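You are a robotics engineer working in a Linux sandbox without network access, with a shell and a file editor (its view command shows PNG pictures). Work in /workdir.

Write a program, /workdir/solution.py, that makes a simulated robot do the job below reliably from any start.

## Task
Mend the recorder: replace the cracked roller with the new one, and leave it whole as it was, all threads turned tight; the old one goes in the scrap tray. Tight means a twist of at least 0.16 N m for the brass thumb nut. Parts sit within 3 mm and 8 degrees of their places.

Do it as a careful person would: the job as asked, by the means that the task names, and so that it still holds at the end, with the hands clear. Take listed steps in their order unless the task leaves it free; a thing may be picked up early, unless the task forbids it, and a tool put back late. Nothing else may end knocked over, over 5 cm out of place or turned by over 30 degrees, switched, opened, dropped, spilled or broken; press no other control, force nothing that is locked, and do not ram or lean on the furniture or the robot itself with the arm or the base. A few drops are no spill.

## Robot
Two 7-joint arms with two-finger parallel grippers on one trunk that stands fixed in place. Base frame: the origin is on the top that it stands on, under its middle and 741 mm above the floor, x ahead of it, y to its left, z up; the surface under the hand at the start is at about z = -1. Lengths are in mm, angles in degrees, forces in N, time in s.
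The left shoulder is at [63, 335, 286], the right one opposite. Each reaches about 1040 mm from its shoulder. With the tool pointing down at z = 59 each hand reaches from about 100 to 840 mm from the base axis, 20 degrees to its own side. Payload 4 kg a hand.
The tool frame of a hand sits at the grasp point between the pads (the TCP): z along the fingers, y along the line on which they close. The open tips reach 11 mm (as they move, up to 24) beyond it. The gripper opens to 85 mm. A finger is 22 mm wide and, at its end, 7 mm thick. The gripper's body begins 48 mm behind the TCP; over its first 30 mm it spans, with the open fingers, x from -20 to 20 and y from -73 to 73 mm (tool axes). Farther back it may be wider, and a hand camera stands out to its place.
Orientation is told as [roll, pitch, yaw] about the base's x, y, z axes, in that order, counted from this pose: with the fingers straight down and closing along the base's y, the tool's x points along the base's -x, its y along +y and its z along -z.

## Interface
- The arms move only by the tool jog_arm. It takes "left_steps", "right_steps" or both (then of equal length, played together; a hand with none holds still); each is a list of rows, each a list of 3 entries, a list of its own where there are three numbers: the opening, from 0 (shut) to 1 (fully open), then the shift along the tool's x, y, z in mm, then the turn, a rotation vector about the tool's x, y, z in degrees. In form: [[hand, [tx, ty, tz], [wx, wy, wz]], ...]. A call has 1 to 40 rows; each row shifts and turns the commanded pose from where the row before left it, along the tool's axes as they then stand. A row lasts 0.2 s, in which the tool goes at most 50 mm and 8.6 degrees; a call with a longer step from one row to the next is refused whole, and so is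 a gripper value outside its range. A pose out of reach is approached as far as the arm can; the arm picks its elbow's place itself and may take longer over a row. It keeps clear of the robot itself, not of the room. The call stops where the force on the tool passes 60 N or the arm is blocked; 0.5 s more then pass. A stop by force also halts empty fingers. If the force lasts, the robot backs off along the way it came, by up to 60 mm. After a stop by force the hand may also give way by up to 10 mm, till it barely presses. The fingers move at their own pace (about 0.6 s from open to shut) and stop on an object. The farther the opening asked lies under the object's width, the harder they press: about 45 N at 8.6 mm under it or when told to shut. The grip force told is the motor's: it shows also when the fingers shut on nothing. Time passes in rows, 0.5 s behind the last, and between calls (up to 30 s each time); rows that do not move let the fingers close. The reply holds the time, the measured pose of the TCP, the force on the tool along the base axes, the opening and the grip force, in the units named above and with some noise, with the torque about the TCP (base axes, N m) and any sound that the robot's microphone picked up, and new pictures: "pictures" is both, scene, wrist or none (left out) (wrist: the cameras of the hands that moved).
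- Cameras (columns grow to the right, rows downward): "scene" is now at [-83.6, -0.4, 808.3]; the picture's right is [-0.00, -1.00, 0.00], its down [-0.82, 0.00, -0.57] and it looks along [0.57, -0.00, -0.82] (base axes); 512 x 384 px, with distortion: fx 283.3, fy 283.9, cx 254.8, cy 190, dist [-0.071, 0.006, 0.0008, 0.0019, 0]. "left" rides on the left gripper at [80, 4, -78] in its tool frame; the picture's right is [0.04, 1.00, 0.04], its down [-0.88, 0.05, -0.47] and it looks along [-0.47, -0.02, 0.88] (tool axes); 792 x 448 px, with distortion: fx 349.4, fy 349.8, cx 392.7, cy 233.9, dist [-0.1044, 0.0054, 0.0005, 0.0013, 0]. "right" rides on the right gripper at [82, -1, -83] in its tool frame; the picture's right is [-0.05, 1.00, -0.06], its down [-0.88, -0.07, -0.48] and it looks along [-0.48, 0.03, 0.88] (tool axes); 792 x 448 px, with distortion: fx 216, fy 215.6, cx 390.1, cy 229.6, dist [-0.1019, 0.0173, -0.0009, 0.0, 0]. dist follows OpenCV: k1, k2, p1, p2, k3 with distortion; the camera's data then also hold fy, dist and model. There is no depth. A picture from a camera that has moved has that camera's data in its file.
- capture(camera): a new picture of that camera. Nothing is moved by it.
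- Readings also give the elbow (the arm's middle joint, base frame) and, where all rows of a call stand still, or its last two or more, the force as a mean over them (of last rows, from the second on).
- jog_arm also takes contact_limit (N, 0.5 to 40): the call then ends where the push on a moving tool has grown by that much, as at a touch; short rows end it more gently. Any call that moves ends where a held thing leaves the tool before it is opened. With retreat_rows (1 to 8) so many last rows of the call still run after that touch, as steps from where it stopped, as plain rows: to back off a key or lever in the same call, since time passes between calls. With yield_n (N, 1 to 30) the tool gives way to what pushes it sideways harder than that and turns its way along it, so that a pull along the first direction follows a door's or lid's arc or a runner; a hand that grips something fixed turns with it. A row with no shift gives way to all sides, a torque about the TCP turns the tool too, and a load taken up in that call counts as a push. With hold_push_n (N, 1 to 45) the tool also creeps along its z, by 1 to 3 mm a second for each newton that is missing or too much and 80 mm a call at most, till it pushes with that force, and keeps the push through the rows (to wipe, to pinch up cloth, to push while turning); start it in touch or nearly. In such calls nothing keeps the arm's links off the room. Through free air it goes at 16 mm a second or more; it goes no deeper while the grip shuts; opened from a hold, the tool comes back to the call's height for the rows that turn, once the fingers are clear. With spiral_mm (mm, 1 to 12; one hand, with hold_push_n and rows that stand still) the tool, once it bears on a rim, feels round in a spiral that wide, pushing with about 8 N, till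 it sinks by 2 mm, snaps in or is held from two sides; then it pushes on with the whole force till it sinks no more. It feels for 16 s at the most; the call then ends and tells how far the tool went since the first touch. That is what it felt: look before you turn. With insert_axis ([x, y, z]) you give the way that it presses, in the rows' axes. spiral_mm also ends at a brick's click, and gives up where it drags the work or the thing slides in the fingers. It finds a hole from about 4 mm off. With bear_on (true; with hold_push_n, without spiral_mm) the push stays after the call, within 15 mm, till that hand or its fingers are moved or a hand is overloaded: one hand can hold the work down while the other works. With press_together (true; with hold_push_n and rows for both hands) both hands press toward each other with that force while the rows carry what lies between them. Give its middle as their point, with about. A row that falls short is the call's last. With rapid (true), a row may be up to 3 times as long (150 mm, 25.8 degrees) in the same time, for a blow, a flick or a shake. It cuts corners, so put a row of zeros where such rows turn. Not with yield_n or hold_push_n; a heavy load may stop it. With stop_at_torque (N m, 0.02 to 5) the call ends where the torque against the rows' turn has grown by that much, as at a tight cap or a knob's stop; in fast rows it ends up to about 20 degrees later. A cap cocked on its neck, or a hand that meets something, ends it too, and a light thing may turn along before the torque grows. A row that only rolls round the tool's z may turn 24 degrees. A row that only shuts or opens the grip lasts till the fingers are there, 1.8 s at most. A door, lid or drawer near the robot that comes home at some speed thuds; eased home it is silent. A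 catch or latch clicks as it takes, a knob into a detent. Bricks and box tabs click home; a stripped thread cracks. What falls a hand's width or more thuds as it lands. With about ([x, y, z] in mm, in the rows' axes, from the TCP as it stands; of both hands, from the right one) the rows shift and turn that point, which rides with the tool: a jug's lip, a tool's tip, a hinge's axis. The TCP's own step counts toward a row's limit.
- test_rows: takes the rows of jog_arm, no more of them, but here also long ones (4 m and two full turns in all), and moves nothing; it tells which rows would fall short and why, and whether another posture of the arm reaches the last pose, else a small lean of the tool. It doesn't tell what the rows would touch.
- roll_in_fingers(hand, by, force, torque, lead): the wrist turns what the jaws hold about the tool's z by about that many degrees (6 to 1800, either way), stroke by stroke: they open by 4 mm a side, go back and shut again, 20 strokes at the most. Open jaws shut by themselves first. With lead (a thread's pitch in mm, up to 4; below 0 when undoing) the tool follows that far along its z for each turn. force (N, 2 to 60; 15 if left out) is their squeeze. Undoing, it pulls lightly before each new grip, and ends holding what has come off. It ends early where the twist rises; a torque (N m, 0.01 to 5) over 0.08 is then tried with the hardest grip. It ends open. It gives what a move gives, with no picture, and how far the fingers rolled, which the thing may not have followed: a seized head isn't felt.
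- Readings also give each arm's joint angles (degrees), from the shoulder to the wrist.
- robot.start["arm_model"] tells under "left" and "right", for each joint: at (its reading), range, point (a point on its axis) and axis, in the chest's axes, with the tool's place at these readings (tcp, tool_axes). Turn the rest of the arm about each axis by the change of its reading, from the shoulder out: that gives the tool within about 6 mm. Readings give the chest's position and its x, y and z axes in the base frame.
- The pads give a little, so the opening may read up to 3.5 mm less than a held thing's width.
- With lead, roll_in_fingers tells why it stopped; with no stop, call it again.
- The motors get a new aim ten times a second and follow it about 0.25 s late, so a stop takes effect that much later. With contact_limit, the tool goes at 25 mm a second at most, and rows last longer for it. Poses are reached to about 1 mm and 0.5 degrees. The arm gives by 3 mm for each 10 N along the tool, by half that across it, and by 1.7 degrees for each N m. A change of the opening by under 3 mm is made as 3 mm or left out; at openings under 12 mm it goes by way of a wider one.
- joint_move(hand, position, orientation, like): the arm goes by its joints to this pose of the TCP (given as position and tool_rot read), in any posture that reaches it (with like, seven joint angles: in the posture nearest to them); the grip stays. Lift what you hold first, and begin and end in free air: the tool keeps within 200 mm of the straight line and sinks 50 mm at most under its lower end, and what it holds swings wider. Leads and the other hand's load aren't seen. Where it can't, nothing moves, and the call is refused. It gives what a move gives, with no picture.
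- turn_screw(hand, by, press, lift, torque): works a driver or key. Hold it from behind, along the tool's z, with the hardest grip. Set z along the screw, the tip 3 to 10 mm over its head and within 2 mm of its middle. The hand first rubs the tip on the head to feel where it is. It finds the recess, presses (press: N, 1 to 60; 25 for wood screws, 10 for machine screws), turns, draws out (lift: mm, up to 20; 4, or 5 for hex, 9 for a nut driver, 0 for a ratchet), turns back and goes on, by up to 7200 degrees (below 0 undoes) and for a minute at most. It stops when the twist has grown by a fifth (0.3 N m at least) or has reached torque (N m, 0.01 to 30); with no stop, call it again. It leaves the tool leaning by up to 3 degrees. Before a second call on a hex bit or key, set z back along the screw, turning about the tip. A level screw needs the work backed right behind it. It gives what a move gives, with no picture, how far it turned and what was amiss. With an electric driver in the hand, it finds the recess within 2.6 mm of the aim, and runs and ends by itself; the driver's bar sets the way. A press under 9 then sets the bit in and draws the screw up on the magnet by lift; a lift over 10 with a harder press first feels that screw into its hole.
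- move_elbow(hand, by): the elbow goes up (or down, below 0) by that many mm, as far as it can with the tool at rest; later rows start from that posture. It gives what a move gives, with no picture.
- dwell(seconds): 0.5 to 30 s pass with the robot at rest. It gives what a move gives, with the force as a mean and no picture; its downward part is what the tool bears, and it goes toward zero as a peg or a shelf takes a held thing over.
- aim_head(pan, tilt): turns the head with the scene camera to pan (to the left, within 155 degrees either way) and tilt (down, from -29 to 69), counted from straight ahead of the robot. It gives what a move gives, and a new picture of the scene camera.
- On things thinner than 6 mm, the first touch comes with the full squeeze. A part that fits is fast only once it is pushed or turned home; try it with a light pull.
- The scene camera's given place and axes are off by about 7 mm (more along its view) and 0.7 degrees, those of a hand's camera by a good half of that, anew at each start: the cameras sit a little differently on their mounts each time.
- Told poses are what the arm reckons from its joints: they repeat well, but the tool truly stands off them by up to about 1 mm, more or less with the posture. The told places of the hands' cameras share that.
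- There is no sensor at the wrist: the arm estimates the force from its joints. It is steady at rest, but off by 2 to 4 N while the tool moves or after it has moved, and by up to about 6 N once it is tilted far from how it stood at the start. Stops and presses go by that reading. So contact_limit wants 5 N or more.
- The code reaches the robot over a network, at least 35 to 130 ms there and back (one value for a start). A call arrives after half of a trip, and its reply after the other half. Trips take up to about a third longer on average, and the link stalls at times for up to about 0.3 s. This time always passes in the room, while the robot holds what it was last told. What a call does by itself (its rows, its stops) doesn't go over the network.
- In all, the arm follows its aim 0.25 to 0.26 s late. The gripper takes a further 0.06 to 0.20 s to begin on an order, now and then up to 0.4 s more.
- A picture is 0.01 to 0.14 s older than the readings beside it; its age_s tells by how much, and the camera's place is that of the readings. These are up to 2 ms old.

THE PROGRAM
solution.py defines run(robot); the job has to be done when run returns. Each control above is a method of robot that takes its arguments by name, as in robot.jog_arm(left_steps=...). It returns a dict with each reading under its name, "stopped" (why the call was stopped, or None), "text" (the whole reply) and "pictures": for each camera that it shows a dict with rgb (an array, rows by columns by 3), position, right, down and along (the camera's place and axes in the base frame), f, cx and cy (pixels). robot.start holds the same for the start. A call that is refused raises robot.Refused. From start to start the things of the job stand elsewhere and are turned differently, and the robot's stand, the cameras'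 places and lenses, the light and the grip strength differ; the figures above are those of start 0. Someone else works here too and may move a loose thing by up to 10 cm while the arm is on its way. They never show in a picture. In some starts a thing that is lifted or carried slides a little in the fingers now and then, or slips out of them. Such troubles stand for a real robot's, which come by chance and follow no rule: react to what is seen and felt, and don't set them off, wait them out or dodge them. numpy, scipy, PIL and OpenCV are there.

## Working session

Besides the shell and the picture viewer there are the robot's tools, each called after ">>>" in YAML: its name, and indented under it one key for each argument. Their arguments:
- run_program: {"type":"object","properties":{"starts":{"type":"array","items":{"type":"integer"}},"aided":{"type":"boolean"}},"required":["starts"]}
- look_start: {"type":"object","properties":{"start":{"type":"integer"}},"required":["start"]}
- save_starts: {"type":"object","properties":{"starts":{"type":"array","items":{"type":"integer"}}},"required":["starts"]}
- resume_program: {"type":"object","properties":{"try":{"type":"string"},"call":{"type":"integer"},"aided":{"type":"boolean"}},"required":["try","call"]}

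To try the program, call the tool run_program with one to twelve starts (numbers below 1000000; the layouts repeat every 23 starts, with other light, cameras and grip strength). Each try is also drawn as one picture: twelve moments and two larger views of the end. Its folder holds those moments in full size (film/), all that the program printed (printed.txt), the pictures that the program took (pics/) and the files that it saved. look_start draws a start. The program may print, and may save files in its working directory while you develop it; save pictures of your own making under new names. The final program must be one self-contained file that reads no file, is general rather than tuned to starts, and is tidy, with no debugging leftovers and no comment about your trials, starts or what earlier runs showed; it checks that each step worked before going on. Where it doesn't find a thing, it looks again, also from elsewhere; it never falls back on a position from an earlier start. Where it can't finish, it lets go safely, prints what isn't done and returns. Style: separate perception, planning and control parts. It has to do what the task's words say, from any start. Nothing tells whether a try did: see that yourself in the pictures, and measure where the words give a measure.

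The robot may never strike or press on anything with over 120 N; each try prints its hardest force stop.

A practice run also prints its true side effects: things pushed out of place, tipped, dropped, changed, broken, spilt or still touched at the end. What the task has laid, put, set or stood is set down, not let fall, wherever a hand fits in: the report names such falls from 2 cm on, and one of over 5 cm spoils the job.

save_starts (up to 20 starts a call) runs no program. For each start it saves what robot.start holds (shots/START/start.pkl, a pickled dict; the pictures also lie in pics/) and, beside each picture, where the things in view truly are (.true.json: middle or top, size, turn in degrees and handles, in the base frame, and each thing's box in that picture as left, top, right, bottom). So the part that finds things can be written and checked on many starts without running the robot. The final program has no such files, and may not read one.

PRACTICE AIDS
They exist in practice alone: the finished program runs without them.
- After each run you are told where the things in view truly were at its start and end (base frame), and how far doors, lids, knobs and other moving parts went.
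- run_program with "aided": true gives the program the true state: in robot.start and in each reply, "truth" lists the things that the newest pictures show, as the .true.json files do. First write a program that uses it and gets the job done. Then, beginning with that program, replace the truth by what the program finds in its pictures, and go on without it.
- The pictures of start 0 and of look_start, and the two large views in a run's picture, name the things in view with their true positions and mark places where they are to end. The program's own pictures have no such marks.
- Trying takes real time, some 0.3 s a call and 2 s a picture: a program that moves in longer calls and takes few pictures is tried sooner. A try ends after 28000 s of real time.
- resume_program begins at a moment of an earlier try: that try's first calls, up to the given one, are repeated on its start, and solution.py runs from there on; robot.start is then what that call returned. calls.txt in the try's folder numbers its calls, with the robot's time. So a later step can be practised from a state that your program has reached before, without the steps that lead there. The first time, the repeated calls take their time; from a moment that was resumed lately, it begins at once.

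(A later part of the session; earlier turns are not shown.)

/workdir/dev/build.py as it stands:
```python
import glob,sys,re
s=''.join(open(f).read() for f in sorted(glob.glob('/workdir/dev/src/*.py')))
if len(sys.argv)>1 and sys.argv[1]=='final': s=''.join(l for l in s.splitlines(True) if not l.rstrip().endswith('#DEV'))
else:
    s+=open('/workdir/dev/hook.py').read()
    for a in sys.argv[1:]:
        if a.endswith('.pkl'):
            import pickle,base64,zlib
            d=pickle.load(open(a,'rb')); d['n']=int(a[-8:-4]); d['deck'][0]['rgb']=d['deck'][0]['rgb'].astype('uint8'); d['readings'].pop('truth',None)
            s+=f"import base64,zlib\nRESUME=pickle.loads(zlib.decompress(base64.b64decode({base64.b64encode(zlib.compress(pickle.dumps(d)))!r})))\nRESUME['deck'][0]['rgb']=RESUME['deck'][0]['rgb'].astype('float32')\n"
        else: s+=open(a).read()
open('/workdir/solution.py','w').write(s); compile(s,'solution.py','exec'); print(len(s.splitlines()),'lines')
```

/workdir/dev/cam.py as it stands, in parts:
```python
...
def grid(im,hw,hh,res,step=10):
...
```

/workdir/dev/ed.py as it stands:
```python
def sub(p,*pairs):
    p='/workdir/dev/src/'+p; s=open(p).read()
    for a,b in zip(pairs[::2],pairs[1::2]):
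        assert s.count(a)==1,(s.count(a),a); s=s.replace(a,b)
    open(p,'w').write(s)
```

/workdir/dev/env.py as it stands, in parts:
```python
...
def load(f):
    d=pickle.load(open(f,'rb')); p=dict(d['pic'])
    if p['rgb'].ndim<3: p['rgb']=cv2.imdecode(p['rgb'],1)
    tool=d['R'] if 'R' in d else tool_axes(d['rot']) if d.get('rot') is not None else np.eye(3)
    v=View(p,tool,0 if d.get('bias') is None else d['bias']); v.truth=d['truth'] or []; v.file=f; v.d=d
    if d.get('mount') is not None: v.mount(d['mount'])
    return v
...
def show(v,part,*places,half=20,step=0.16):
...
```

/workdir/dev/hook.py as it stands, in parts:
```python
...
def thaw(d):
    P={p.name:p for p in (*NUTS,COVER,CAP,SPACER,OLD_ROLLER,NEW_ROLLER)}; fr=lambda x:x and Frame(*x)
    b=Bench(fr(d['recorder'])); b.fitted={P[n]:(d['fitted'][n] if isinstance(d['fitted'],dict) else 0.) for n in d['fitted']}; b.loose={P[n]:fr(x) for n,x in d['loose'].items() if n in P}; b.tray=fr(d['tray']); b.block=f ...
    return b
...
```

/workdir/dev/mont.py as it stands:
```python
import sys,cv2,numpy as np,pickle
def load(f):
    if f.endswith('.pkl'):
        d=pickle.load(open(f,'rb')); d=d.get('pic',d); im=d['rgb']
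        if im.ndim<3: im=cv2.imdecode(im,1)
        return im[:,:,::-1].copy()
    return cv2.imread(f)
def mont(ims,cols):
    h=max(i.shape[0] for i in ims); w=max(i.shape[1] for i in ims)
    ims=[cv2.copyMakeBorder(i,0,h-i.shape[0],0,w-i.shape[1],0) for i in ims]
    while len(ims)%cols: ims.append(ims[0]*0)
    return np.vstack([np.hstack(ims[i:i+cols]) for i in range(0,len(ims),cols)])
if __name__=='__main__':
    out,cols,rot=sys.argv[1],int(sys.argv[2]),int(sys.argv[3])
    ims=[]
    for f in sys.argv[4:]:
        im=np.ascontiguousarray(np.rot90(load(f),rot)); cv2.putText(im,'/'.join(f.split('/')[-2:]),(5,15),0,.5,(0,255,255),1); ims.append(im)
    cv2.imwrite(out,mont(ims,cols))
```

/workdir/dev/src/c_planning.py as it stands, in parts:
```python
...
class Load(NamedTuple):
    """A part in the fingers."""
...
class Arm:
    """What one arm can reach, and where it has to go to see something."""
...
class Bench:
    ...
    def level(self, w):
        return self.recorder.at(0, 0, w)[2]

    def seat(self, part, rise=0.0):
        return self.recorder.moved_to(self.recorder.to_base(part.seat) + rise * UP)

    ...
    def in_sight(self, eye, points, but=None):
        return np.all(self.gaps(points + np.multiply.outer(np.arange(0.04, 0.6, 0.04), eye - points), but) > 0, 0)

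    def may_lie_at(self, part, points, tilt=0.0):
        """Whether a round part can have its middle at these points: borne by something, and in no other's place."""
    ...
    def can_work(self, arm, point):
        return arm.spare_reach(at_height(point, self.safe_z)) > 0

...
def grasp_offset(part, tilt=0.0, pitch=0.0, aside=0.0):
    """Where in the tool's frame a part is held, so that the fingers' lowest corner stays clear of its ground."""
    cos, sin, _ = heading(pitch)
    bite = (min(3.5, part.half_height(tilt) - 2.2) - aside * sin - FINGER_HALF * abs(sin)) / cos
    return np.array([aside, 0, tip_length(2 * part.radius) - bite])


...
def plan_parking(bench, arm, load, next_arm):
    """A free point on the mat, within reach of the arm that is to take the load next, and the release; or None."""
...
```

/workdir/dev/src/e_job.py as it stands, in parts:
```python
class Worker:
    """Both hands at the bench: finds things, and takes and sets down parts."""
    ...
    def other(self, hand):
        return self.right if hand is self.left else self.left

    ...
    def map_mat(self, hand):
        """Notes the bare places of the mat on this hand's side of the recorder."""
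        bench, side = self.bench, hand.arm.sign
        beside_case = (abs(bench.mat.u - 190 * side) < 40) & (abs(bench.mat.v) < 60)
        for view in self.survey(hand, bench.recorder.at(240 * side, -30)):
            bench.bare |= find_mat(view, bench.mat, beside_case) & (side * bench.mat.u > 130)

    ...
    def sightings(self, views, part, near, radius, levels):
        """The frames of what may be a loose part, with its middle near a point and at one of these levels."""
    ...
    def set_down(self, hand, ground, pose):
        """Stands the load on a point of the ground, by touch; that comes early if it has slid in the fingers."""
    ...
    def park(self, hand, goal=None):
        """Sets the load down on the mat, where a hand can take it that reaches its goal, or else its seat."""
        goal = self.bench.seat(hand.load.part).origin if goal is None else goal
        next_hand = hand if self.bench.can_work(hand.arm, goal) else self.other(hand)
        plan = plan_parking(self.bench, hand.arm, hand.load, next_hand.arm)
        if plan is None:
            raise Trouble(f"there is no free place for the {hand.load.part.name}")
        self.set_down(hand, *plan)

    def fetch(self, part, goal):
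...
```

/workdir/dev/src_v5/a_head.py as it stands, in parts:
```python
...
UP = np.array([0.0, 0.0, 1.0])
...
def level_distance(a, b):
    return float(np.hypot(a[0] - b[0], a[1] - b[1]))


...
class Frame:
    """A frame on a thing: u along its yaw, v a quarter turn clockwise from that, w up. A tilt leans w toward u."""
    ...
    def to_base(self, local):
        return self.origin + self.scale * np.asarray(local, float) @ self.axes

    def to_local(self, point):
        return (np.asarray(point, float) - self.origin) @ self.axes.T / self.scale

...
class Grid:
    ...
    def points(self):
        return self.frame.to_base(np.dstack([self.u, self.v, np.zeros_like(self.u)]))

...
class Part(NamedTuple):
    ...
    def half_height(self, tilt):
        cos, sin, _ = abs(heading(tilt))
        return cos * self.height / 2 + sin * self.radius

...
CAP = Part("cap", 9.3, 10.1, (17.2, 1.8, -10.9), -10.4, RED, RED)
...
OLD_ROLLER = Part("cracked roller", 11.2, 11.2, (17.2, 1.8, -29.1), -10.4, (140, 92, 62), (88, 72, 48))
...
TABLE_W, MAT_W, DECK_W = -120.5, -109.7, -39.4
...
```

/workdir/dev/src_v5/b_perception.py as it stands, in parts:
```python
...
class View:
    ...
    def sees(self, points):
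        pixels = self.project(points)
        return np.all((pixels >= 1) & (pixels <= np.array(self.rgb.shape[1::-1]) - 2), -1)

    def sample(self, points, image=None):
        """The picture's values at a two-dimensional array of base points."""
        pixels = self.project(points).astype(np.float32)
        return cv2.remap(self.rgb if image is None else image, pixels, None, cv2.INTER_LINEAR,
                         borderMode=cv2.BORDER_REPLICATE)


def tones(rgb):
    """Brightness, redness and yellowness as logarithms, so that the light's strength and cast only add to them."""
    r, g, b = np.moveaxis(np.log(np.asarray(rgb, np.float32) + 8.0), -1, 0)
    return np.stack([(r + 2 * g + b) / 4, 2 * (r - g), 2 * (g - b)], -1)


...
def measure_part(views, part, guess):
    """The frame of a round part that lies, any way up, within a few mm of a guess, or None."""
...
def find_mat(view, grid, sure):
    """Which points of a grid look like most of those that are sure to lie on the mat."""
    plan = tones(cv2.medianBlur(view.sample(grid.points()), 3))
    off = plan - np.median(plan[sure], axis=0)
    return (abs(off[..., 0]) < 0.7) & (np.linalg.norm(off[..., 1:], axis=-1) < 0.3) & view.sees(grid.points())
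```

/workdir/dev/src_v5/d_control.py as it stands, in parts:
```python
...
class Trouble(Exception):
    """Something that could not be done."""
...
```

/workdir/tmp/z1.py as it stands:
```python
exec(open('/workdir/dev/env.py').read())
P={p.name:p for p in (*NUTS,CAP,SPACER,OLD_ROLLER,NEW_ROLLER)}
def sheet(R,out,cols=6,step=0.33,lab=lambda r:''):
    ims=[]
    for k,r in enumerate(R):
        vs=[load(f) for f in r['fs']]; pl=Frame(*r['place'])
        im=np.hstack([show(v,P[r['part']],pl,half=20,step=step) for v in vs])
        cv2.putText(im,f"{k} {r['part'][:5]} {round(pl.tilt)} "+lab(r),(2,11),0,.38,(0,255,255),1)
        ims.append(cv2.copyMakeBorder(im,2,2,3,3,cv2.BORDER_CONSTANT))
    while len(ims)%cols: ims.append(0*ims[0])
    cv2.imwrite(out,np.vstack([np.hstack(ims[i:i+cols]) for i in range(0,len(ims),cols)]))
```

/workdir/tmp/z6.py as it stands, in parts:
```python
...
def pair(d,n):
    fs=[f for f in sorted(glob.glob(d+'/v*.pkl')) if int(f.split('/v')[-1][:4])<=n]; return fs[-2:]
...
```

View /workdir/tmp/pk.png

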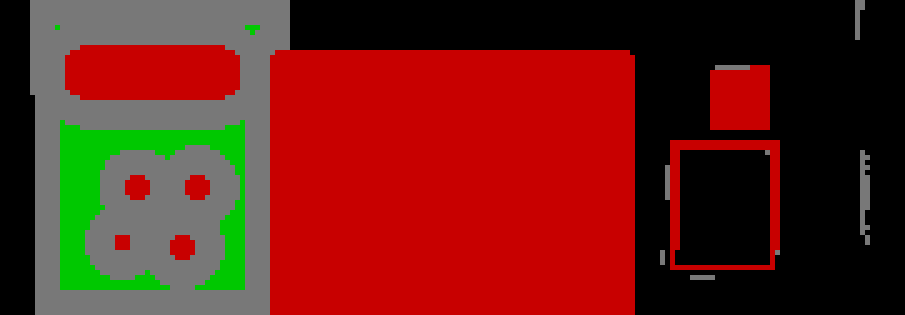

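```bash
cd /workdir && grep -n "def find_mat" -A16 dev/src/b_perception.py; grep -n "def tint\|def tone\|def likeness\|def chroma" -A10 dev/src/b_perception.py | head -50; cat dev/env.py | head -30; cat > tmp/pk3.py <<'E'
import glob,pickle,numpy as np
out=[]
for d in sorted(glob.glob('/workdir/runs/0[3-6]*_start*')):
    fs=sorted(glob.glob(d+'/state*'))
    if not fs or int(fs[0][-8:-4])>80: continue
    try: b=pickle.load(open(fs[0],'rb'))['bare']
    except Exception: continue
    n=b.shape[1]//2
    out.append((int(b[:,:n].sum()),int(b[:,n:].sum()),d[14:]))
print(len(out)); print(sorted(out)[:25]); print(sorted(out,key=lambda x:x[1])[:8]); print(np.percentile([x[:2] for x in out],[10,50,90,100],axis=0))
E
python tmp/pk3.py
```

```text
393:def find_mat(view, grid, sure):
394-    """Which points of a grid look like most of those that are sure to lie on the mat."""
395-    plan = tones(cv2.medianBlur(view.sample(grid.points()), 3))
396-    off = plan - np.median(plan[sure], axis=0)
397-    return (abs(off[..., 0]) < 0.7) & (np.linalg.norm(off[..., 1:], axis=-1) < 0.3) & view.sees(grid.points())
398-
399-
48:def tones(rgb):
49-    """Brightness, redness and yellowness as logarithms, so that the light's strength and cast only add to them."""
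50-    r, g, b = np.moveaxis(np.log(np.asarray(rgb, np.float32) + 8.0), -1, 0)
51-    return np.stack([(r + 2 * g + b) / 4, 2 * (r - g), 2 * (g - b)], -1)
52-
53-
54:def tints(seen):
55-    """The redness and yellowness of tones as shares of their brightness, which a dark channel does not blow up."""
56-    red, blue = np.exp(seen[..., 1:2] / 2), np.exp(-seen[..., 2:] / 2)
57-    return 6 * np.concatenate([red - 1, 1 - blue], -1) / (red + 1 + blue)
58-
59-
60-def deviation(seen, usual):
61-    """How far seen tones lie from a somewhat weaker or stronger copy of the usual ones."""
62-    gain = np.clip(seen @ usual / (usual @ usual + 1e-6), 0.55, 1.7)
63-    return np.linalg.norm(seen - gain[..., None] * usual, axis=-1)
64-
--
337:def likeness(view, part, grid):
338-    """How much every other point of a grid stands out in the size and the colours of a part, and has its bore."""
339-    def ring(image, radius, every=2):
340-        offsets = np.round(radius * CIRCLE[::4, :2] / grid.step).astype(int)
341-        return np.array([np.roll(image, offset, (0, 1))[::every, ::every] for offset in offsets])
342-
343-    plan = tones(view.sample(grid.points()))
344-    alike = ring(resembles(plan, part.colour, part.hub_colour, part.glare), 0.65 * part.radius)
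345-    contrasts = np.linalg.norm(ring(plan, 0.65 * part.radius)[:, None] - ring(plan, 1.6 * part.radius), axis=-1)
346-    outstanding = np.tanh(2 * np.sort(contrasts, axis=1)[:, 1])
347-    bore = ring(plan[..., 0], (BORE_RADIUS + HUB_RADIUS) / 2, 1).min(0) - plan[..., 0]
import os,glob,pickle,sys,time
os.chdir('/workdir'); sys.path.insert(0,'/workdir/dev')
DEBUG={}
for _f in sorted(glob.glob('/workdir/dev/src/*.py')): exec(compile(open(_f).read(),_f,'exec'))
from mont import mont
exec(open('/workdir/dev/hook.py').read())
np.set_printoptions(precision=2,suppress=True,linewidth=200)
def load(f):
    d=pickle.load(open(f,'rb')); p=dict(d['pic'])
    if p['rgb'].ndim<3: p['rgb']=cv2.imdecode(p['rgb'],1)
    tool=d['R'] if 'R' in d else tool_axes(d['rot']) if d.get('rot') is not None else np.eye(3)
    v=View(p,tool,0 if d.get('bias') is None else d['bias']); v.truth=d['truth'] or []; v.file=f; v.d=d
    if d.get('mount') is not None: v.mount(d['mount'])
    return v
def true(v,name): return [t for t in v.truth if t['name']==name]
def crop(v,c,half=24,step=0.25,yaw=90):
    return np.ascontiguousarray(v.sample(Grid(Frame(c,yaw),half,half,step).points())[:,:,::-1].clip(0,255).astype(np.uint8))
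TN={LEFT_NUT:'brass thumb nut',CAP:'roller cap',SPACER:'roller spacer',OLD_ROLLER:'cracked roller',NEW_ROLLER:'new roller'}
def show(v,part,*places,half=20,step=0.16):
    g=Grid(Frame.along(places[0].origin,v.position-places[0].origin,places[0].scale),half,half,step)
    im=np.ascontiguousarray(v.sample(g.points())[:,:,::-1].clip(0,255).astype(np.uint8)); rng=np.linalg.norm(v.position-places[0].origin)/places[0].scale
    for pl,col in zip(places,((0,255,0),(255,0,255),(255,255,0))):
        fr=np.copysign(part.height/2,pl.axes[2]@g.frame.axes[2])
        for r,l in ((part.radius,fr),(part.radius,-fr),(BORE_RADIUS,fr)):
            q=g.frame.to_local(pl.to_base(r*CIRCLE+l*UP)); q=q[:,:2]/(1-q[:,2:]/rng)/step+g.half
            for p in q[::1 if l==fr and r>4 else 2]: cv2.circle(im,tuple(int(x) for x in p.round()),1 if step<.2 else 0,col,-1)
    return im
145
[(138, 3091, '060_start199'), (364, 3072, '051_start176'), (611, 3066, '042_start107'), (719, 3066, '049_start153'), (727, 3066, '040_start15'), (731, 3060, '038_start61'), (745, 3070, '032_start15'), (746, 3059, '040_start61'), (1691, 3083, '036_start0'), (1694, 3059, '040_start0'), (1694, 3074, '035_start0'), (1702, 3043, '044_start115'), (1707, 3031, '051_start175'), (1711, 2937, '045_start129'), (1711, 2989, '048_start152'), (1725, 3007, '040_start14'), (1727, 3013, '035_start14'), (1727, 3022, '042_start106'), (1735, 3017, '036_start14'), (1741, 3077, '051_start161'), (1744, 3044, '037_start46'), (1753, 3055, '050_start161'), (1761, 3048, '040_start46'), (1846, 3235, '030_start0'), (2053, 2612, '048_start146')]
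[(2648, 2401, '038_start49'), (2541, 2412, '035_start3'), (2524, 2417, '033_start3'), (2530, 2422, '041_start3'), (2490, 2424, '050_start164'), (2565, 2426, '047_start141'), (2559, 2428, '048_start141'), (2583, 2439, '044_start118')]
[[1716.6 2629.4]
 [2425.  2925. ]
 [2722.8 3191.4]
 [2919.  3358. ]]
```

```bash
cd /workdir && python - <<'E'
exec(open('dev/ed.py').read())
sub('b_perception.py','''def find_mat(view, grid, sure):
    """Which points of a grid look like most of those that are sure to lie on the mat."""
    plan = tones(cv2.medianBlur(view.sample(grid.points()), 3))
    off = plan - np.median(plan[sure], axis=0)
''','''def find_mat(view, grid, sure):
    """Which points of a grid look like bare mat, given some that are sure to lie within its edges."""
    plan = tones(cv2.medianBlur(view.sample(grid.points()), 3))
    warmth = plan[..., 1:].sum(-1)  # the tray and the block, which may cover most of those points, are warmer
    off = plan - np.median(plan[sure & (warmth < np.percentile(warmth[sure], 10) + 0.4)], axis=0)
''')
E
cat > tmp/pk4.py <<'E'
exec(open('/workdir/dev/env.py').read())
out=[];ims=[]
for d in sorted(glob.glob('/workdir/runs/0[4-6]*_start*')):
    st=sorted(glob.glob(d+'/state*'))
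    if not st or int(st[0][-8:-4])>80: continue
    old=pickle.load(open(st[0],'rb')); b=thaw(old)
    for f in sorted(glob.glob(d+'/v00[0-7]*.pkl')):
        if 'map_mat' not in pickle.load(open(f,'rb'))['where']: continue
        v=load(f); side=1 if 'left' in f else -1
        sure=(abs(b.mat.u-190*side)<40)&(abs(b.mat.v)<60); m=side*b.mat.u>130
        new=find_mat(v,b.mat,sure)&m; o=b.bare&m
        out.append((int(new.sum()-o.sum()),int(new.sum()),side,d[14:]))
        if abs(new.sum()-o.sum())>150:
            im=v.sample(b.mat.points())[:,:,::-1].astype(np.uint8).copy(); im2=im.copy(); im2[new]=(0,160,0)
            sl=slice(0,62) if side<0 else slice(-62,None)
            ims.append(cv2.resize(np.hstack([im[:,sl],im2[:,sl]])[::-1,::-1],None,fx=2.5,fy=2.5,interpolation=0))
out.sort(); print(len(out),out[:6],out[-12:]); print(sorted(out,key=lambda x:x[1])[:8])
while len(ims)%4: ims.append(0*ims[0])
cv2.imwrite('tmp/pk.png',np.vstack([np.hstack(ims[i:i+4]) for i in range(0,len(ims),4)]))
E
python tmp/pk4.py
```

```text
198 [(-12, 2411, -1, '049_start160'), (-5, 2125, -1, '042_start100'), (-4, 1721, -1, '040_start14'), (-4, 2049, -1, '048_start146'), (-3, 2102, -1, '041_start8'), (-3, 2432, -1, '041_start5')] [(10, 2196, -1, '049_start159'), (11, 2099, -1, '050_start169'), (12, 2375, -1, '045_start126'), (13, 2206, -1, '042_start109'), (16, 2219, -1, '044_start113'), (31, 2168, -1, '051_start173'), (1534, 2253, -1, '049_start153'), (1581, 2308, -1, '040_start15'), (1581, 2327, -1, '040_start61'), (1656, 2267, -1, '042_start107'), (1971, 2335, -1, '051_start176'), (2162, 2300, -1, '060_start199')]
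[(3, 1697, -1, '040_start0'), (-1, 1706, -1, '051_start175'), (-2, 1709, -1, '045_start129'), (8, 1710, -1, '044_start115'), (7, 1718, -1, '048_start152'), (-4, 1721, -1, '040_start14'), (3, 1730, -1, '042_start106'), (-1, 1740, -1, '051_start161')]
```

View /workdir/tmp/pk.png

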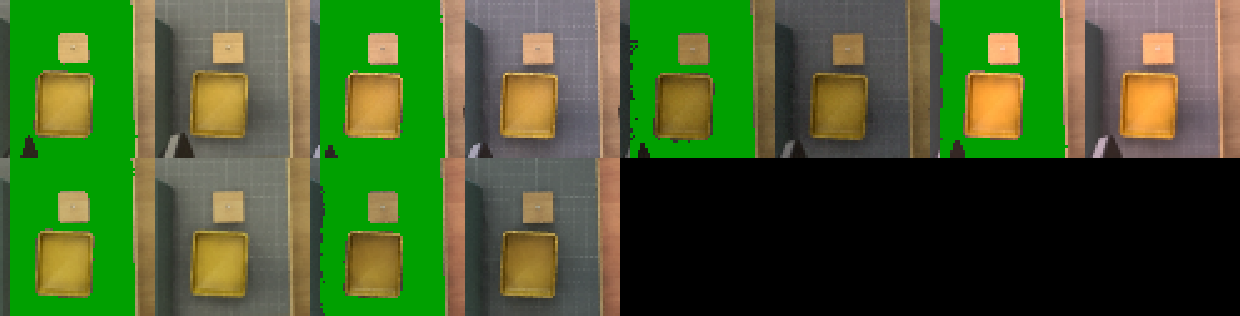

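```bash
cd /workdir && cat > tmp/pk5.py <<'E'
exec(open('/workdir/dev/env.py').read())
S=pickle.load(open('/workdir/shots/0/start.pkl','rb'))
seen=set()
for d in sorted(glob.glob('/workdir/runs/0[4-6]*_start*'))[::-1]:
    lay=int(d.split('start')[1])%23
    st=sorted(glob.glob(d+'/state*'))
    if lay in seen or len(st)<8 or int(st[0][-8:-4])>80: continue
    seen.add(lay)
    D=pickle.load(open(st[6],'rb')); b=thaw(D); r=D['readings']
    arms=[Arm(r.get('arm_model',S['arm_model'])[s],np.array(r['chest position'],float),c,0.0) for s,c in zip(('left','right'),D['arms'])]
    b.bare[:]=False
    for f in sorted(glob.glob(d+'/v00[0-7]*.pkl')):
        if 'map_mat' not in pickle.load(open(f,'rb'))['where']: continue
        v=load(f); side=1 if 'left' in f else -1
        b.bare|=find_mat(v,b.mat,(abs(b.mat.u-190*side)<40)&(abs(b.mat.v)<60))&(side*b.mat.u>130)
    line=[]; t=time.time()
    for arm in arms:
        for nxt in arms:
            if nxt is not arm and b.can_work(arm,b.seat(CAP).origin) and b.can_work(arm,b.tray.origin): continue
            for lean in (0,-90):
                p=plan_parking(b,arm,Load(OLD_ROLLER,23,grasp_offset(OLD_ROLLER,90),lean),nxt)
                line.append(('L' if arm.sign>0 else 'R')+('' if nxt is arm else '>')+str(lean)+':'+(str(b.recorder.to_local(p[0])[:2].round().astype(int).tolist()) if p else 'NONE'))
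    print(lay,d[14:],*line,round(time.time()-t),flush=True)
E
python tmp/pk5.py
```

```text
15 060_start199 L0:[292, -53] L-90:[292, -49] R0:[-292, -53] R-90:[-292, -10] 1
6 053_start190 L0:[256, -43] L-90:[256, -43] L>0:[208, -130] L>-90:[208, -130] R0:[-223, -94] R-90:[-175, -18] 3
21 051_start182 L0:[276, -45] L-90:[306, -22] L>0:[241, -30] L>-90:NONE R0:[-176, -79] R-90:[-164, -45] 10
20 051_start181 L0:[267, -45] L-90:[267, -45] L>0:[232, -126] L>-90:[255, -115] R0:[-197, -123] R-90:[-294, 1] 1
19 051_start180 L0:[229, -132] L-90:[229, -132] L>0:[-179, -54] L>-90:[-289, -101] R>0:[-199, -54] R>-90:[-199, -54] R0:[-199, -54] R-90:[-199, -54] 6
18 051_start179 L0:[228, -131] L-90:[228, -131] R>0:[-201, -92] R>-90:[-181, -85] R0:[-201, -92] R-90:[-181, -85] 0
17 051_start178 L0:[265, -46] L-90:[269, -50] L>0:[233, -129] L>-90:[277, -93] R0:[-213, -89] R-90:[-169, -77] 1
16 051_start177 L0:[242, -121] L-90:[288, -45] L>0:[242, -121] L>-90:[-306, 34] R0:[-189, -125] R-90:[-310, -30] 5
14 051_start175 L0:[283, -46] L-90:NONE L>0:[-179, -129] L>-90:NONE R0:[-191, -129] R-90:[-191, -129] 10
13 051_start174 L0:[271, -99] L-90:[283, -26] L>0:[-182, -55] L>-90:[-311, -111] R0:[-198, -59] R-90:[-198, -59] 7
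12 051_start173 L0:[270, -91] L-90:[270, -91] R0:[-286, -37] R-90:[-286, -37] 0
11 051_start172 L0:[189, -126] L-90:[181, -111] L>0:[189, -126] L>-90:[181, -111] R0:[-192, -130] R-90:[-285, -11] 1
0 051_start161 L0:[281, -55] L-90:[285, -47] L>0:[281, -103] L>-90:[173, -119] R0:[-268, -26] R-90:[-268, -26] 1
10 050_start171 L0:[278, -84] L-90:[278, -84] R0:[-282, -65] R-90:[-177, -37] 0
9 050_start170 L0:[218, -134] L-90:[283, -61] L>0:[214, -134] L>-90:NONE R0:[-190, -74] R-90:[-182, -62] 6
8 050_start169 L0:[183, -136] L-90:[297, -54] R0:[-284, -35] R-90:[-284, -35] 0
7 050_start168 L0:[227, -131] L-90:[-305, -77] R>0:[-189, -46] R>-90:[-186, -46] R0:[-189, -46] R-90:[-186, -46] 6
5 050_start166 L0:[225, -123] L-90:[281, -55] R0:[-288, -54] R-90:[-292, -46] 0
4 050_start165 L0:[200, -108] L-90:[185, -104] L>0:[200, -108] L>-90:[185, -104] R0:[-316, -38] R-90:[-316, -38] 0
3 050_start164 L0:[280, -54] L-90:NONE R0:[-192, -54] R-90:[-192, -54] 3
2 050_start163 L0:[270, -88] L-90:[297, -35] R0:[-273, -69] R-90:[-273, -69] 2
1 050_start162 L0:[280, -55] L-90:[280, -55] R>0:[-200, -71] R>-90:[-196, -67] R0:[-200, -71] R-90:[-196, -67] 0
22 049_start160 L0:[234, -117] L-90:[234, -117] R0:[-299, -53] R-90:[-287, -4] 1
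```

```bash
cd /workdir && python - <<'E'
exec(open('dev/ed.py').read())
sub('e_job.py','''        """Sets the load down on the mat, where a hand can take it that reaches its goal, or else its seat."""
        goal = self.bench.seat(hand.load.part).origin if goal is None else goal
        next_hand = hand if self.bench.can_work(hand.arm, goal) else self.other(hand)
        plan = plan_parking(self.bench, hand.arm, hand.load, next_hand.arm)
        if plan is None:
            raise Trouble(f"there is no free place for the {hand.load.part.name}")
        self.set_down(hand, *plan)
''','''        """Sets the load down on the mat, best where a hand can take it that reaches its goal, or else its seat."""
        goal = self.bench.seat(hand.load.part).origin if goal is None else goal
        for next_hand in [hand] if self.bench.can_work(hand.arm, goal) else [self.other(hand), hand]:
            if plan := plan_parking(self.bench, hand.arm, hand.load, next_hand.arm):
                return self.set_down(hand, *plan)
        raise Trouble(f"there is no free place for the {hand.load.part.name}")
''')
E
cat > dev/exp_199.py <<'E'
def EDIT(rep,steps):
    def remap(): rep.map_mat(rep.right)
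    return [(remap,)]+steps
E
python - <<'E'
import pickle
d=pickle.load(open('/workdir/runs/060_start199/state0320.pkl','rb')); d['left']=8; pickle.dump(d,open('/workdir/tmp/state0334.pkl','wb'))
E
python dev/build.py tmp/state0334.pkl dev/exp_199.py
```

```text
1735 lines
```

>>> resume_program:
  try: "059_start199"
  call: 334
  aided: true

```text
start 199: the program ran to its end; ended at 952 s after 135 calls; force stops 0; side effects: none; picture: runs/061_start199/film.png
truly, at the start (base frame, mm): new roller middle [634.0, -91.0, 17.0], turned -167.0 degrees; head cover middle [517.0, -5.0, 104.0], turned 87.0 degrees; brass thumb nut middle [514.0, -59.0, 130.0], turned 87.0 degrees; brass thumb nut middle [520.0, 48.0, 130.0], turned 87.0 degrees; reel scrap top [435.0, -219.0, 15.0], turned 174.0 degrees; recorder leaflet middle [214.0, -32.0, 129.0], turned 93.0 degrees; reel tape recorder middle [457.0, -2.0, 72.0], turned 87.0 degrees; scrap tray middle [435.0, -219.0, 22.0], turned 174.0 degrees; recorder project board middle [500.0, 0.0, 12.0], turned 88.0 degrees
truly, at the end (base frame, mm): new roller middle [634.0, -91.0, 17.0], turned -167.0 degrees; roller spacer middle [435.0, 264.0, 15.0], turned 4.0 degrees; head cover middle [569.0, 231.0, 31.0], turned 86.0 degrees; roller cap middle [475.0, 251.0, 16.0], turned 125.0 degrees; brass thumb nut middle [427.0, 217.0, 17.0], turned -61.0 degrees; brass thumb nut middle [475.0, 201.0, 17.0], turned 56.0 degrees; cracked roller middle [489.0, -47.0, 95.0], turned 103.0 degrees; reel scrap top [435.0, -219.0, 15.0], turned 174.0 degrees; red patch plug middle [447.0, 425.0, 6.0], turned 104.0 degrees; red patch plug middle [425.0, 487.0, 6.0], turned 136.0 degrees; orange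 patch plug middle [369.0, 446.0, 6.0], turned -10.0 degrees; tour t-shirt middle [263.0, -478.0, 34.0], its own corners (two of the hem, then the upper outer ends) [[241.0, -417.0, 1.0], [286.0, -470.0, 1.0], [248.0, -583.0, 1.0], [223.0, -501.0, 0.0]], the middle of its top edge [241.0, -493.0, 76.0], 17% lying open; orange patch plug middle [333.0, 447.0, 6.0], turned -167.0 degrees; red patch lead middle [431.0, 546.0, 5.0]; orange patch lead middle [354.0, 555.0, 2.0]; scrap tray middle [435.0, -219.0, 22.0], turned 174.0 degrees
Could not scrap the cracked roller: the cracked roller is nowhere to be seen. Not done: scrap the cracked roller, fit the new roller, fit the spacer, press on the cap, fit the cover, screw on the left nut, screw on the right nut, free hands.
```

```bash
cd /workdir && python dev/build.py final && cut -c1-210 runs/061_start199/notes.txt | head -60; sed -n 225,392p dev/src/b_perception.py
```

```text
1604 lines
336 612 == 6 remap
339 616 == 7 scrap cracked roller
351 635 slabs (array([ 434.65, -217.89]), 176.0) ([435.0, -219.0, 22.0], 174.0) [-225.34   14.59]
351 635 tray 0.95 0
359 649 pick failed False 18.3 [ 0.2   0.14 -0.15]
361 652 SETBACK Setback('the fingers did not get hold of it') persist>scrap>fetch>pick_up>take_hold
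372 669 search cracked roller None ('true', array([-42., -25., -28.]), 90) 0
380 694 felt cracked roller False -9.6 (array([-31.1 , -59.46,   1.32]), 90)
387 704 search cracked roller None ('true', array([-42., -25., -28.]), 90) 16
394 727 search cracked roller None ('true', array([-42., -25., -28.]), 90) 16
401 748 search cracked roller None ('true', array([-42., -25., -28.]), 90) 16
408 769 search cracked roller None ('true', array([-42., -25., -28.]), 90) 16
413 786 search cracked roller None ('true', array([-42., -25., -28.]), 90) 16
420 806 search cracked roller None ('true', array([-42., -25., -28.]), 90) 16
425 823 search cracked roller None ('true', array([-42., -25., -28.]), 90) 16
430 839 search cracked roller None ('true', array([-42., -25., -28.]), 90) 16
437 859 search cracked roller None ('true', array([-42., -25., -28.]), 90) 16
437 859  lead cracked roller (array([ 442., -172., -121.]), 47) ('true', array([-121.64,  506.2 ,  -95.66]), 90) 10
443 873 close cracked roller None ('true', array([-42., -25., -28.]), 90) 16
443 873     1.1 [345.09 477.92  -4.58] 0 [0.07 0.22 1.   0.03 0.96] [0.2  0.18 1.   0.   0.82]
450 895 close cracked roller None ('true', array([-42., -25., -28.]), 90) 16
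450 895     1.11 [333.61 474.06  -1.07] 0 [ 0.07  0.35  0.   -0.11  0.77] [ 0.1   0.39  1.   -0.41  0.94]
457 916 close cracked roller None ('true', array([-42., -25., -28.]), 90) 16
457 916     1.02 [335.01 475.02   3.15] 0 [ 0.06  0.49  1.   -0.85  0.77] [ 0.13  0.38  1.   -0.06  0.84]
464 939 search cracked roller None ('true', array([-42., -25., -28.]), 90) 22
464 939 FAILED ['mend', 'persist', 'locate']
        seen, self.glaring = tones(rgb), part.glare and np.mean(rgb[np.hypot(grid.u, grid.v) < 9, 0] > 240) > 0.4
        if slack:
            seen = cv2.GaussianBlur(seen, (0, 0), 0.8 * slack / grid.step)
            near[::2], near[:, ::2] = False, False
        self.tones, self.spots = seen[near], np.column_stack([grid.u[near], grid.v[near]])
        self.extents = CIRCLE[:, :2] @ self.spots.T
        self.sectors = np.maximum(1 - abs(wrap(bearing(self.spots.T)[:, None] - np.arange(0, 360, 20))) / 20, 0)
        self.blur = np.hypot(0.1 + 1.2 * pixel, slack)
        self.whole = view.sees(grid.points()[near]).all()

    def outside(self, place, radius, *levels):
        """How far each spot lies outside the part's circles of this radius and what is between them."""
        rims = self.screen.to_local(place.to_base(np.vstack([radius * CIRCLE + level * UP for level in levels])))
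        outline = (CIRCLE[:, :2] @ (rims[:, :2] / (1 - rims[:, 2:] / self.range)).T).max(1, keepdims=True)
        return (self.extents - outline).max(0)[:, None]

    def facing(self, place):
        return place.axes[2] @ self.screen.axes[2]

    def margins(self, place):
        """How far each spot lies outside the part's bore, its hub, its nearer face and its whole outline."""
        front = np.copysign(self.part.height / 2, self.facing(place))
        circles = [self.outside(place, radius, front) for radius in (BORE_RADIUS, HUB_RADIUS, self.part.radius)]
        return np.array([*circles, self.outside(place, self.part.radius, front, -0.8 * front)])

    def explain(self, place):
        """The tones of body, hub and bore with the part at this place, and what that leaves unexplained."""
        margins = self.margins(place)
        bore, hub, face, body = (1 - np.tanh(margins / self.blur)) / 2
        side, shadow = body - face, (1 - body) * np.exp(-np.maximum(margins[3], 0) / 3)
        terms = np.hstack([body - hub, hub - bore, bore, (1 - body) * self.sectors,
                           shadow, side, side * self.spots, face * self.spots])
        contrast = self.tones - self.tones.mean(0)
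        stiffness = np.full((3, terms.shape[1]), 0.1)
        stiffness[1:, -6:-2 if self.glaring else None] = 1e9  # shading changes the brightness alone, unlike glare
        fitted = np.transpose([np.linalg.solve(terms.T @ terms + np.diag(row), terms.T @ channel)
                               for row, channel in zip(stiffness, contrast.T)])
        return fitted[:3] + self.tones.mean(0), (terms @ fitted - contrast).ravel() / np.linalg.norm(contrast)

    def edge(self, place):
        """How clearly the part's colour ends nearly all round its outline, against the patch's own contrast."""
        depth = self.margins(place)[3] / (0.6 + self.blur)
        bands = [self.sectors * np.exp(-((depth - side) / 0.6) ** 2) + 1e-9 for side in (-1, 1)]
        inner, outer = [(band / band.sum(0)).T @ self.tones for band in bands]
        latitude = max(1.1, 0.6 + 0.4 * self.blur)  # in a coarse picture, colours run into each other
        if not (self.whole and resembles(np.median(inner, 0), self.part.colour, self.part.glare, latitude=latitude)):
            return 0.0
        return np.percentile(np.linalg.norm(inner - outer, axis=1), 20) / (np.linalg.norm(self.tones.std(0)) + 0.05)

    def unevenness(self, place):
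        """How much the brightness varies from the hub's rim outward."""
        near = abs(self.margins(place)[1, :, 0] - 1.5) < 1.5
        terms, light = self.sectors[near], self.tones[near, 0]
        return np.std(terms @ np.linalg.lstsq(terms, light, rcond=None)[0] - light)

    def shows_bore(self, place):
        _, hub, bore = self.explain(place)[0]
        return bore[0] < hub[0] - 0.25 and abs(self.facing(place)) > 0.2

    def shows_part(self, place):
        (body, hub, _), rest = self.explain(place)
        usual, facing = tones(self.part.hub_colour) - tones(self.part.colour), abs(self.facing(place))
        hub_fits = (hub - body)[0] > 0.6 * usual[0] - 0.4 and deviation(hub - body, usual) < 1.3 + np.linalg.norm(usual)
        bored, misfit = facing > 0.5 and self.shows_bore(place), rest @ rest
        face_fits = facing < 0.6 or (hub_fits and (bored or self.part is not SPACER))
        DEBUG.setdefault('part', []).append(np.r_[self.edge(place), rest @ rest, hub_fits, _[0] - hub[0], self.facing(place)])  #DEV
        return face_fits and misfit < 0.35 and self.edge(place) > (0.3 if bored else min(0.6 + 3 * misfit, 1.2))


def fit_part(patches, place, freedom=5, steps=20):
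    """Improves a guess of a round part's frame in so many of x, y, z and its two tilts. Gives the misfit too."""
    def moved(change):
        change = np.r_[change, np.zeros(5 - freedom)]
        return Frame.along(place.origin + change[:3], np.r_[change[3:], 10] @ place.axes, place.scale)

    def misfit(change):
        return np.concatenate([patch.explain(moved(change))[1] for patch in patches])

    fit = least_squares(misfit, np.zeros(freedom), bounds=(-8, 8), x_scale=3, xtol=1e-3, max_nfev=steps)
    return 2 * fit.cost / len(patches), moved(fit.x)


def orient_part(patches, part, place):
    """A round part's frame with w toward its top. The cap is open below, and a nut has a collar there."""
    place = place.toward(UP)
    if part is CAP:
        patch = max(patches, key=lambda each: (each.shows_bore(place), abs(each.facing(place))))
        return place.toward(patch.screen.axes[2] * (-1 if patch.shows_bore(place) else 1))
    if part in NUTS and place.tilt < 20 and np.mean([patch.unevenness(place) for patch in patches]) > 0.05:
        return place.moved_to(place.at(0, 0, COLLAR_HEIGHT)).toward(-UP)
    return place


def measure_part(views, part, guess):
    """The frame of a round part that lies, any way up, within a few mm of a guess, or None."""
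    def refine(place, freedom):
        return fit_part([Patch(view, part, place) for view in views], place, freedom)

    coarse = [Patch(view, part, guess, slack=1.2) for view in views]
    _, rough = fit_part(coarse, guess, 3, 10)
    starts = [Frame.along(rough.origin, axis, guess.scale) for axis in (*CIRCLE[:16:4], *(CIRCLE[::8] + UP))]
    upright_misfit, upright = min(refine(guess, 3), refine(rough, 3), key=itemgetter(0))
    misfit, place = refine(min((fit_part(coarse, start, steps=6) for start in starts), key=itemgetter(0))[1], 5)
    if abs(place.axes[2, 2]) > 0.93 or misfit > 0.9 * upright_misfit - 0.015:
        place = upright
    patches = [Patch(view, part, place) for view in views]
    DEBUG['part'] = []; DEBUG['place'] = place; [patch.shows_part(place) for patch in patches]; DEBUG['parts'] = np.array(DEBUG['part'])  #DEV
    if min(patch.edge(place) for patch in patches) < 0.15 or not any(patch.shows_part(place) for patch in patches):
        return None
    return orient_part(patches, part, place)


def likeness(view, part, grid):
    """How much every other point of a grid stands out in the size and the colours of a part, and has its bore."""
    def ring(image, radius, every=2):
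        offsets = np.round(radius * CIRCLE[::4, :2] / grid.step).astype(int)
        return np.array([np.roll(image, offset, (0, 1))[::every, ::every] for offset in offsets])

    plan = tones(view.sample(grid.points()))
    alike = ring(resembles(plan, part.colour, part.hub_colour, part.glare), 0.65 * part.radius)
    contrasts = np.linalg.norm(ring(plan, 0.65 * part.radius)[:, None] - ring(plan, 1.6 * part.radius), axis=-1)
    outstanding = np.tanh(2 * np.sort(contrasts, axis=1)[:, 1])
    bore = ring(plan[..., 0], (BORE_RADIUS + HUB_RADIUS) / 2, 1).min(0) - plan[..., 0]
    bored = np.tanh(3 * np.maximum(cv2.dilate(bore, None)[::2, ::2], 0))
    return np.mean(alike * (outstanding + bored), axis=0) * view.sees(grid.points()[::2, ::2])


def find_parts(views, part, levels, possible):
    """The frames of what may be a round part, the likeliest first.

    levels are Grids at the heights that its top may have; possible tells where its middle can be."""
    middles = np.array([grid.points()[::2, ::2] for grid in levels]) - part.height / 2 * UP
    scores = np.min([[likeness(view, part, grid) for grid in levels] for view in views], axis=0) * possible(middles)
    DEBUG['tried'] = []  #DEV
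    for _ in range(16):
        peak = np.unravel_index(scores.argmax(), scores.shape)
        if scores[peak] < 0.2:
            break
        place = measure_part(views, part, Frame(middles[peak], scale=levels[0].frame.scale))
        DEBUG['tried'].append((scores[peak], middles[peak], DEBUG['place'], DEBUG['parts'], bool(place)))  #DEV
        if place and possible(place.origin, place.tilt):
            yield place
        scores[np.linalg.norm((middles - middles[peak]) * [1, 1, 0.3], axis=-1) < part.radius] = 0


def find_oblong(views, around, radius, half, colour):
    """How clearly a plain oblong thing shows within a radius of a frame's origin and at its height, and its frame."""
    def outlined(view, grid):
        plan, size = tones(view.sample(grid.points())), np.round(np.array(half[::-1]) / grid.step).astype(int)
        slopes, pairs = np.linalg.norm(np.gradient(plan, axis=(0, 1)), axis=-1), []
        for axis in (0, 1):
            edges = np.tanh(5 * uniform_filter1d(np.maximum(slopes[axis] - 2 * slopes[1 - axis], 0), 3, axis))
            lines = uniform_filter1d(edges, 2 * size[1 - axis] - 5, 1 - axis)
            pairs.append(np.max([np.minimum(np.roll(lines, gap, axis), np.roll(lines, -gap, axis))
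                                 for gap in size[axis] + np.arange(-2, 3)], axis=0))
        seen = minimum_filter(view.sees(grid.points()), 2 * size + 3, mode="constant")
        return np.min(pairs, axis=0) * resembles(uniform_filter(plan, (*size, 1)), colour) * seen

    best, found = 0.0, around
    for yaw in range(0, 180, 4):
        grid = Grid(Frame(around.origin, yaw, around.scale), *np.add(half, radius), 2)
        _, score, _, pixel = cv2.minMaxLoc(np.min([outlined(view, grid) for view in views], axis=0))
        if score > best:
            best, found = score, grid.frame.moved_to(grid.point(pixel))
    DEBUG['score'] = best  #DEV
    return best, found
```

```bash
cd /workdir && cat > tmp/pk6.py <<'E'
exec(open('/workdir/tmp/z6.py').read())
d='runs/061_start199'; ims=[]
for n in (372,387,394,401,408):
    vs=[load(f) for f in pair(d,n)]; b=thaw(vs[0].d['state']); T=np.array([489,-47,95.])
    w=Worker.__new__(Worker); w.bench=b
    c=np.mean([v.position+v.axes[2]*(b.mat_z-v.position[2])/v.axes[2,2] for v in vs],0)
    out=[b.recorder.to_local(x.origin).round() for x in w.sightings(vs,OLD_ROLLER,c,160,np.arange(b.level(TABLE_W),b.level(15),6)+5.6)]
    print(n,vs[0].file[-9:],'centre',b.recorder.to_local(c).round(),'found',out,'scores',round(DEBUG['tried'][0][0],2),round(DEBUG['tried'][-1][0],2))
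    for k,(s,m,pl,parts,ok) in enumerate(DEBUG['tried']):
        if level_distance(m,T)<16: print('   ',k,round(s,2),m-T,ok,pl.origin-T,round(pl.tilt),parts.round(2).tolist())
    pl=measure_part(vs,OLD_ROLLER,Frame(T,scale=b.scale)); print('    at truth',bool(pl),DEBUG['place'].origin-T,round(DEBUG['place'].tilt),DEBUG['parts'].round(2).tolist())
    ims.append(np.vstack([show(v,OLD_ROLLER,DEBUG['place'],half=40,step=.33) for v in vs]))
cv2.imwrite('tmp/pk.png',np.hstack(ims))
E
python tmp/pk6.py
```

```text
372 _left.pkl centre [  42.  -47. -110.] found [] scores 1.57 1.0
    12 1.06 [-15.35  -0.49   6.3 ] False [-18.23   2.58   4.04] 42 [[0.08, 0.13, 1.0, 0.27, 0.63], [0.15, 0.2, 1.0, 0.19, 0.34]]
    at truth True [-1.25  0.69  0.27] 89 [[1.29, 0.1, 1.0, 0.47, 0.08], [1.42, 0.15, 1.0, -0.47, 0.35]]
387 right.pkl centre [ -33.  -56. -110.] found [] scores 1.53 1.03
    11 1.11 [ 0.72 11.02 -5.7 ] False [-2.26  6.38 -6.77] 0 [[0.05, 0.28, 1.0, 0.21, 0.98], [0.05, 0.21, 0.0, 0.38, 0.93]]
    at truth True [-1.    1.1   1.39] 92 [[1.31, 0.11, 1.0, -0.2, 0.15], [1.19, 0.16, 1.0, 0.42, -0.04]]
394 _left.pkl centre [  77.   47. -110.] found [] scores 1.97 1.01
    7 1.29 [-11.13 -10.33   0.3 ] False [-26.02 -23.98 -15.45] 31 [[0.13, 0.19, 1.0, 0.17, 0.42], [0.19, 0.35, 0.0, -0.54, 0.3]]
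    10 1.23 [ 5.56 10.3  -5.7 ] False [  1.35  12.65 -12.31] 50 [[0.08, 0.21, 1.0, -0.96, 0.34], [0.13, 0.27, 1.0, -1.77, 0.08]]
    at truth True [-2.65  0.41  1.16] 0 [[0.66, 0.32, 1.0, -0.18, 0.83], [0.92, 0.32, 1.0, -0.34, 0.69]]
401 right.pkl centre [-151.   64. -110.] found [] scores 1.66 1.09
    0 1.66 [ 3.41  0.22 -5.7 ] False [  5.01  -2.54 -11.89] 0 [[0.18, 0.36, 1.0, 0.14, 0.74], [0.13, 0.42, 1.0, 0.95, 0.87]]
    3 1.36 [-12.36  -5.02   0.3 ] False [-21.11  -5.51  -1.89] 110 [[0.25, 0.19, 1.0, 0.14, 0.2], [0.23, 0.15, 1.0, 0.02, 0.19]]
    5 1.32 [ -3.49 -11.73  12.3 ] False [-18.84  -6.95   0.8 ] 110 [[0.21, 0.18, 1.0, 0.15, 0.21], [0.2, 0.15, 1.0, 0.06, 0.2]]
    at truth False [-11.46   6.25 -12.35] 0 [[0.77, 0.29, 1.0, -0.05, 0.71], [0.36, 0.34, 1.0, 0.03, 0.83]]
408 _left.pkl centre [ 234.  -84. -110.] found [] scores 1.98 0.82
    at truth False [-1.92 -0.98 -0.97] 90 [[0.95, 0.17, 1.0, -0.35, 0.18], [0.0, 0.19, 1.0, -1.03, 0.24]]
```

View /workdir/tmp/pk.png

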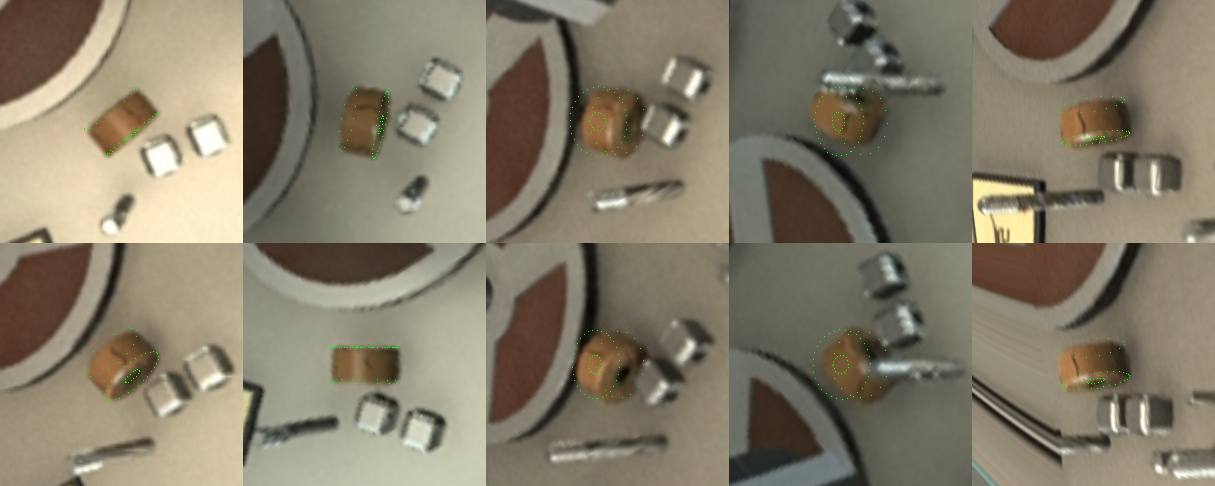

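```bash
cd /workdir && grep -n "def resembles" -A14 dev/src/b_perception.py; cat > tmp/rk0.py <<'E'
exec(open('/workdir/tmp/z6.py').read())
import collections
C=[]
for d in sorted(glob.glob('runs/0[3-6]*_start*')):
    if not os.path.exists(d+'/notes.txt'): continue
    for l in open(d+'/notes.txt'):
        m=re.match(r"(\d+) \d+ search (.*?) None \('true', array\((\[[^]]*\])\), (\d+)\)",l)
        if not m or m[2] not in P: continue
        fs=pair(d,int(m[1]))
        try: vs=[load(f) for f in fs]; b=thaw(vs[0].d['state'])
        except Exception as e: continue
        T=b.recorder.to_base(eval(m[3])); part=P[m[2]]
        c=np.mean([v.position+v.axes[2]*(b.mat_z-v.position[2])/v.axes[2,2] for v in vs],0)
        if abs(b.recorder.to_local(T)-b.recorder.to_local(c))[:2].max()>140: continue
        top=T+part.half_height(int(m[4]))*UP
        if not all(b.in_sight(v.position,top[None],part)[0] and v.sees(T[None])[0] for v in vs) or not b.may_lie_at(part,T): continue
        C.append(dict(fs=fs,part=m[2],T=T,c=c,tilt=int(m[4]),w=b.recorder.to_local(T)[2]))
pickle.dump(C,open('tmp/rank.pkl','wb'))
print(len(C),collections.Counter((x['part'],30<x['tilt']<150,x['w']>-60) for x in C))
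E
python tmp/rk0.py
```

```text
66:def resembles(seen, *colours, latitude=1.0):
67-    """Whether seen tones can be one of these colours, under another light and with another saturation."""
68-    return np.any([(abs(seen[..., 0] - usual[0]) < latitude) & (deviation(tints(seen), tints(usual)) < 0.7 * latitude)
69-                   for usual in map(tones, {*colours} - {None})], axis=0)
70-
71-
72-def matches(view, area, sketch, half, yaws, scale, least):
73-    """The frames within an area (a Grid) at which a sketch of this half size fits the picture, best first."""
74-    reach = scale * np.hypot(*half)
75-    patch = Grid(area.frame, reach, reach, area.step)
76-    points = Grid(area.frame, *((area.half + patch.half) * area.step), area.step).points()
77-    plan = tones(view.sample(points))
78-    plan[~view.sees(points)] = np.median(plan, (0, 1))
79-    layers = []
80-    for yaw in yaws:
649 Counter({('new roller', False, np.False_): 125, ('spacer', False, np.True_): 48, ('spacer', False, np.False_): 46, ('right nut', False, np.True_): 45, ('right nut', False, np.False_): 37, ('cracked roller', False, np.False_): 36, ('left nut', True, np.True_): 34, ('left nut', False, np.False_): 31, ('right nut', True, np.True_): 31, ('cap', False, np.True_): 29, ('new roller', False, np.True_): 28, ('cracked roller', False, np.True_): 26, ('left nut', False, np.True_): 25, ('cap', False, np.False_): 25, ('left nut', True, np.False_): 23, ('cap', True, np.False_): 17, ('cap', True, np.True_): 12, ('spacer', True, np.True_): 12, ('cracked roller', True, np.True_): 7, ('new roller', True, np.True_): 6, ('cracked roller', True, np.False_): 5, ('right nut', True, np.False_): 1})
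```

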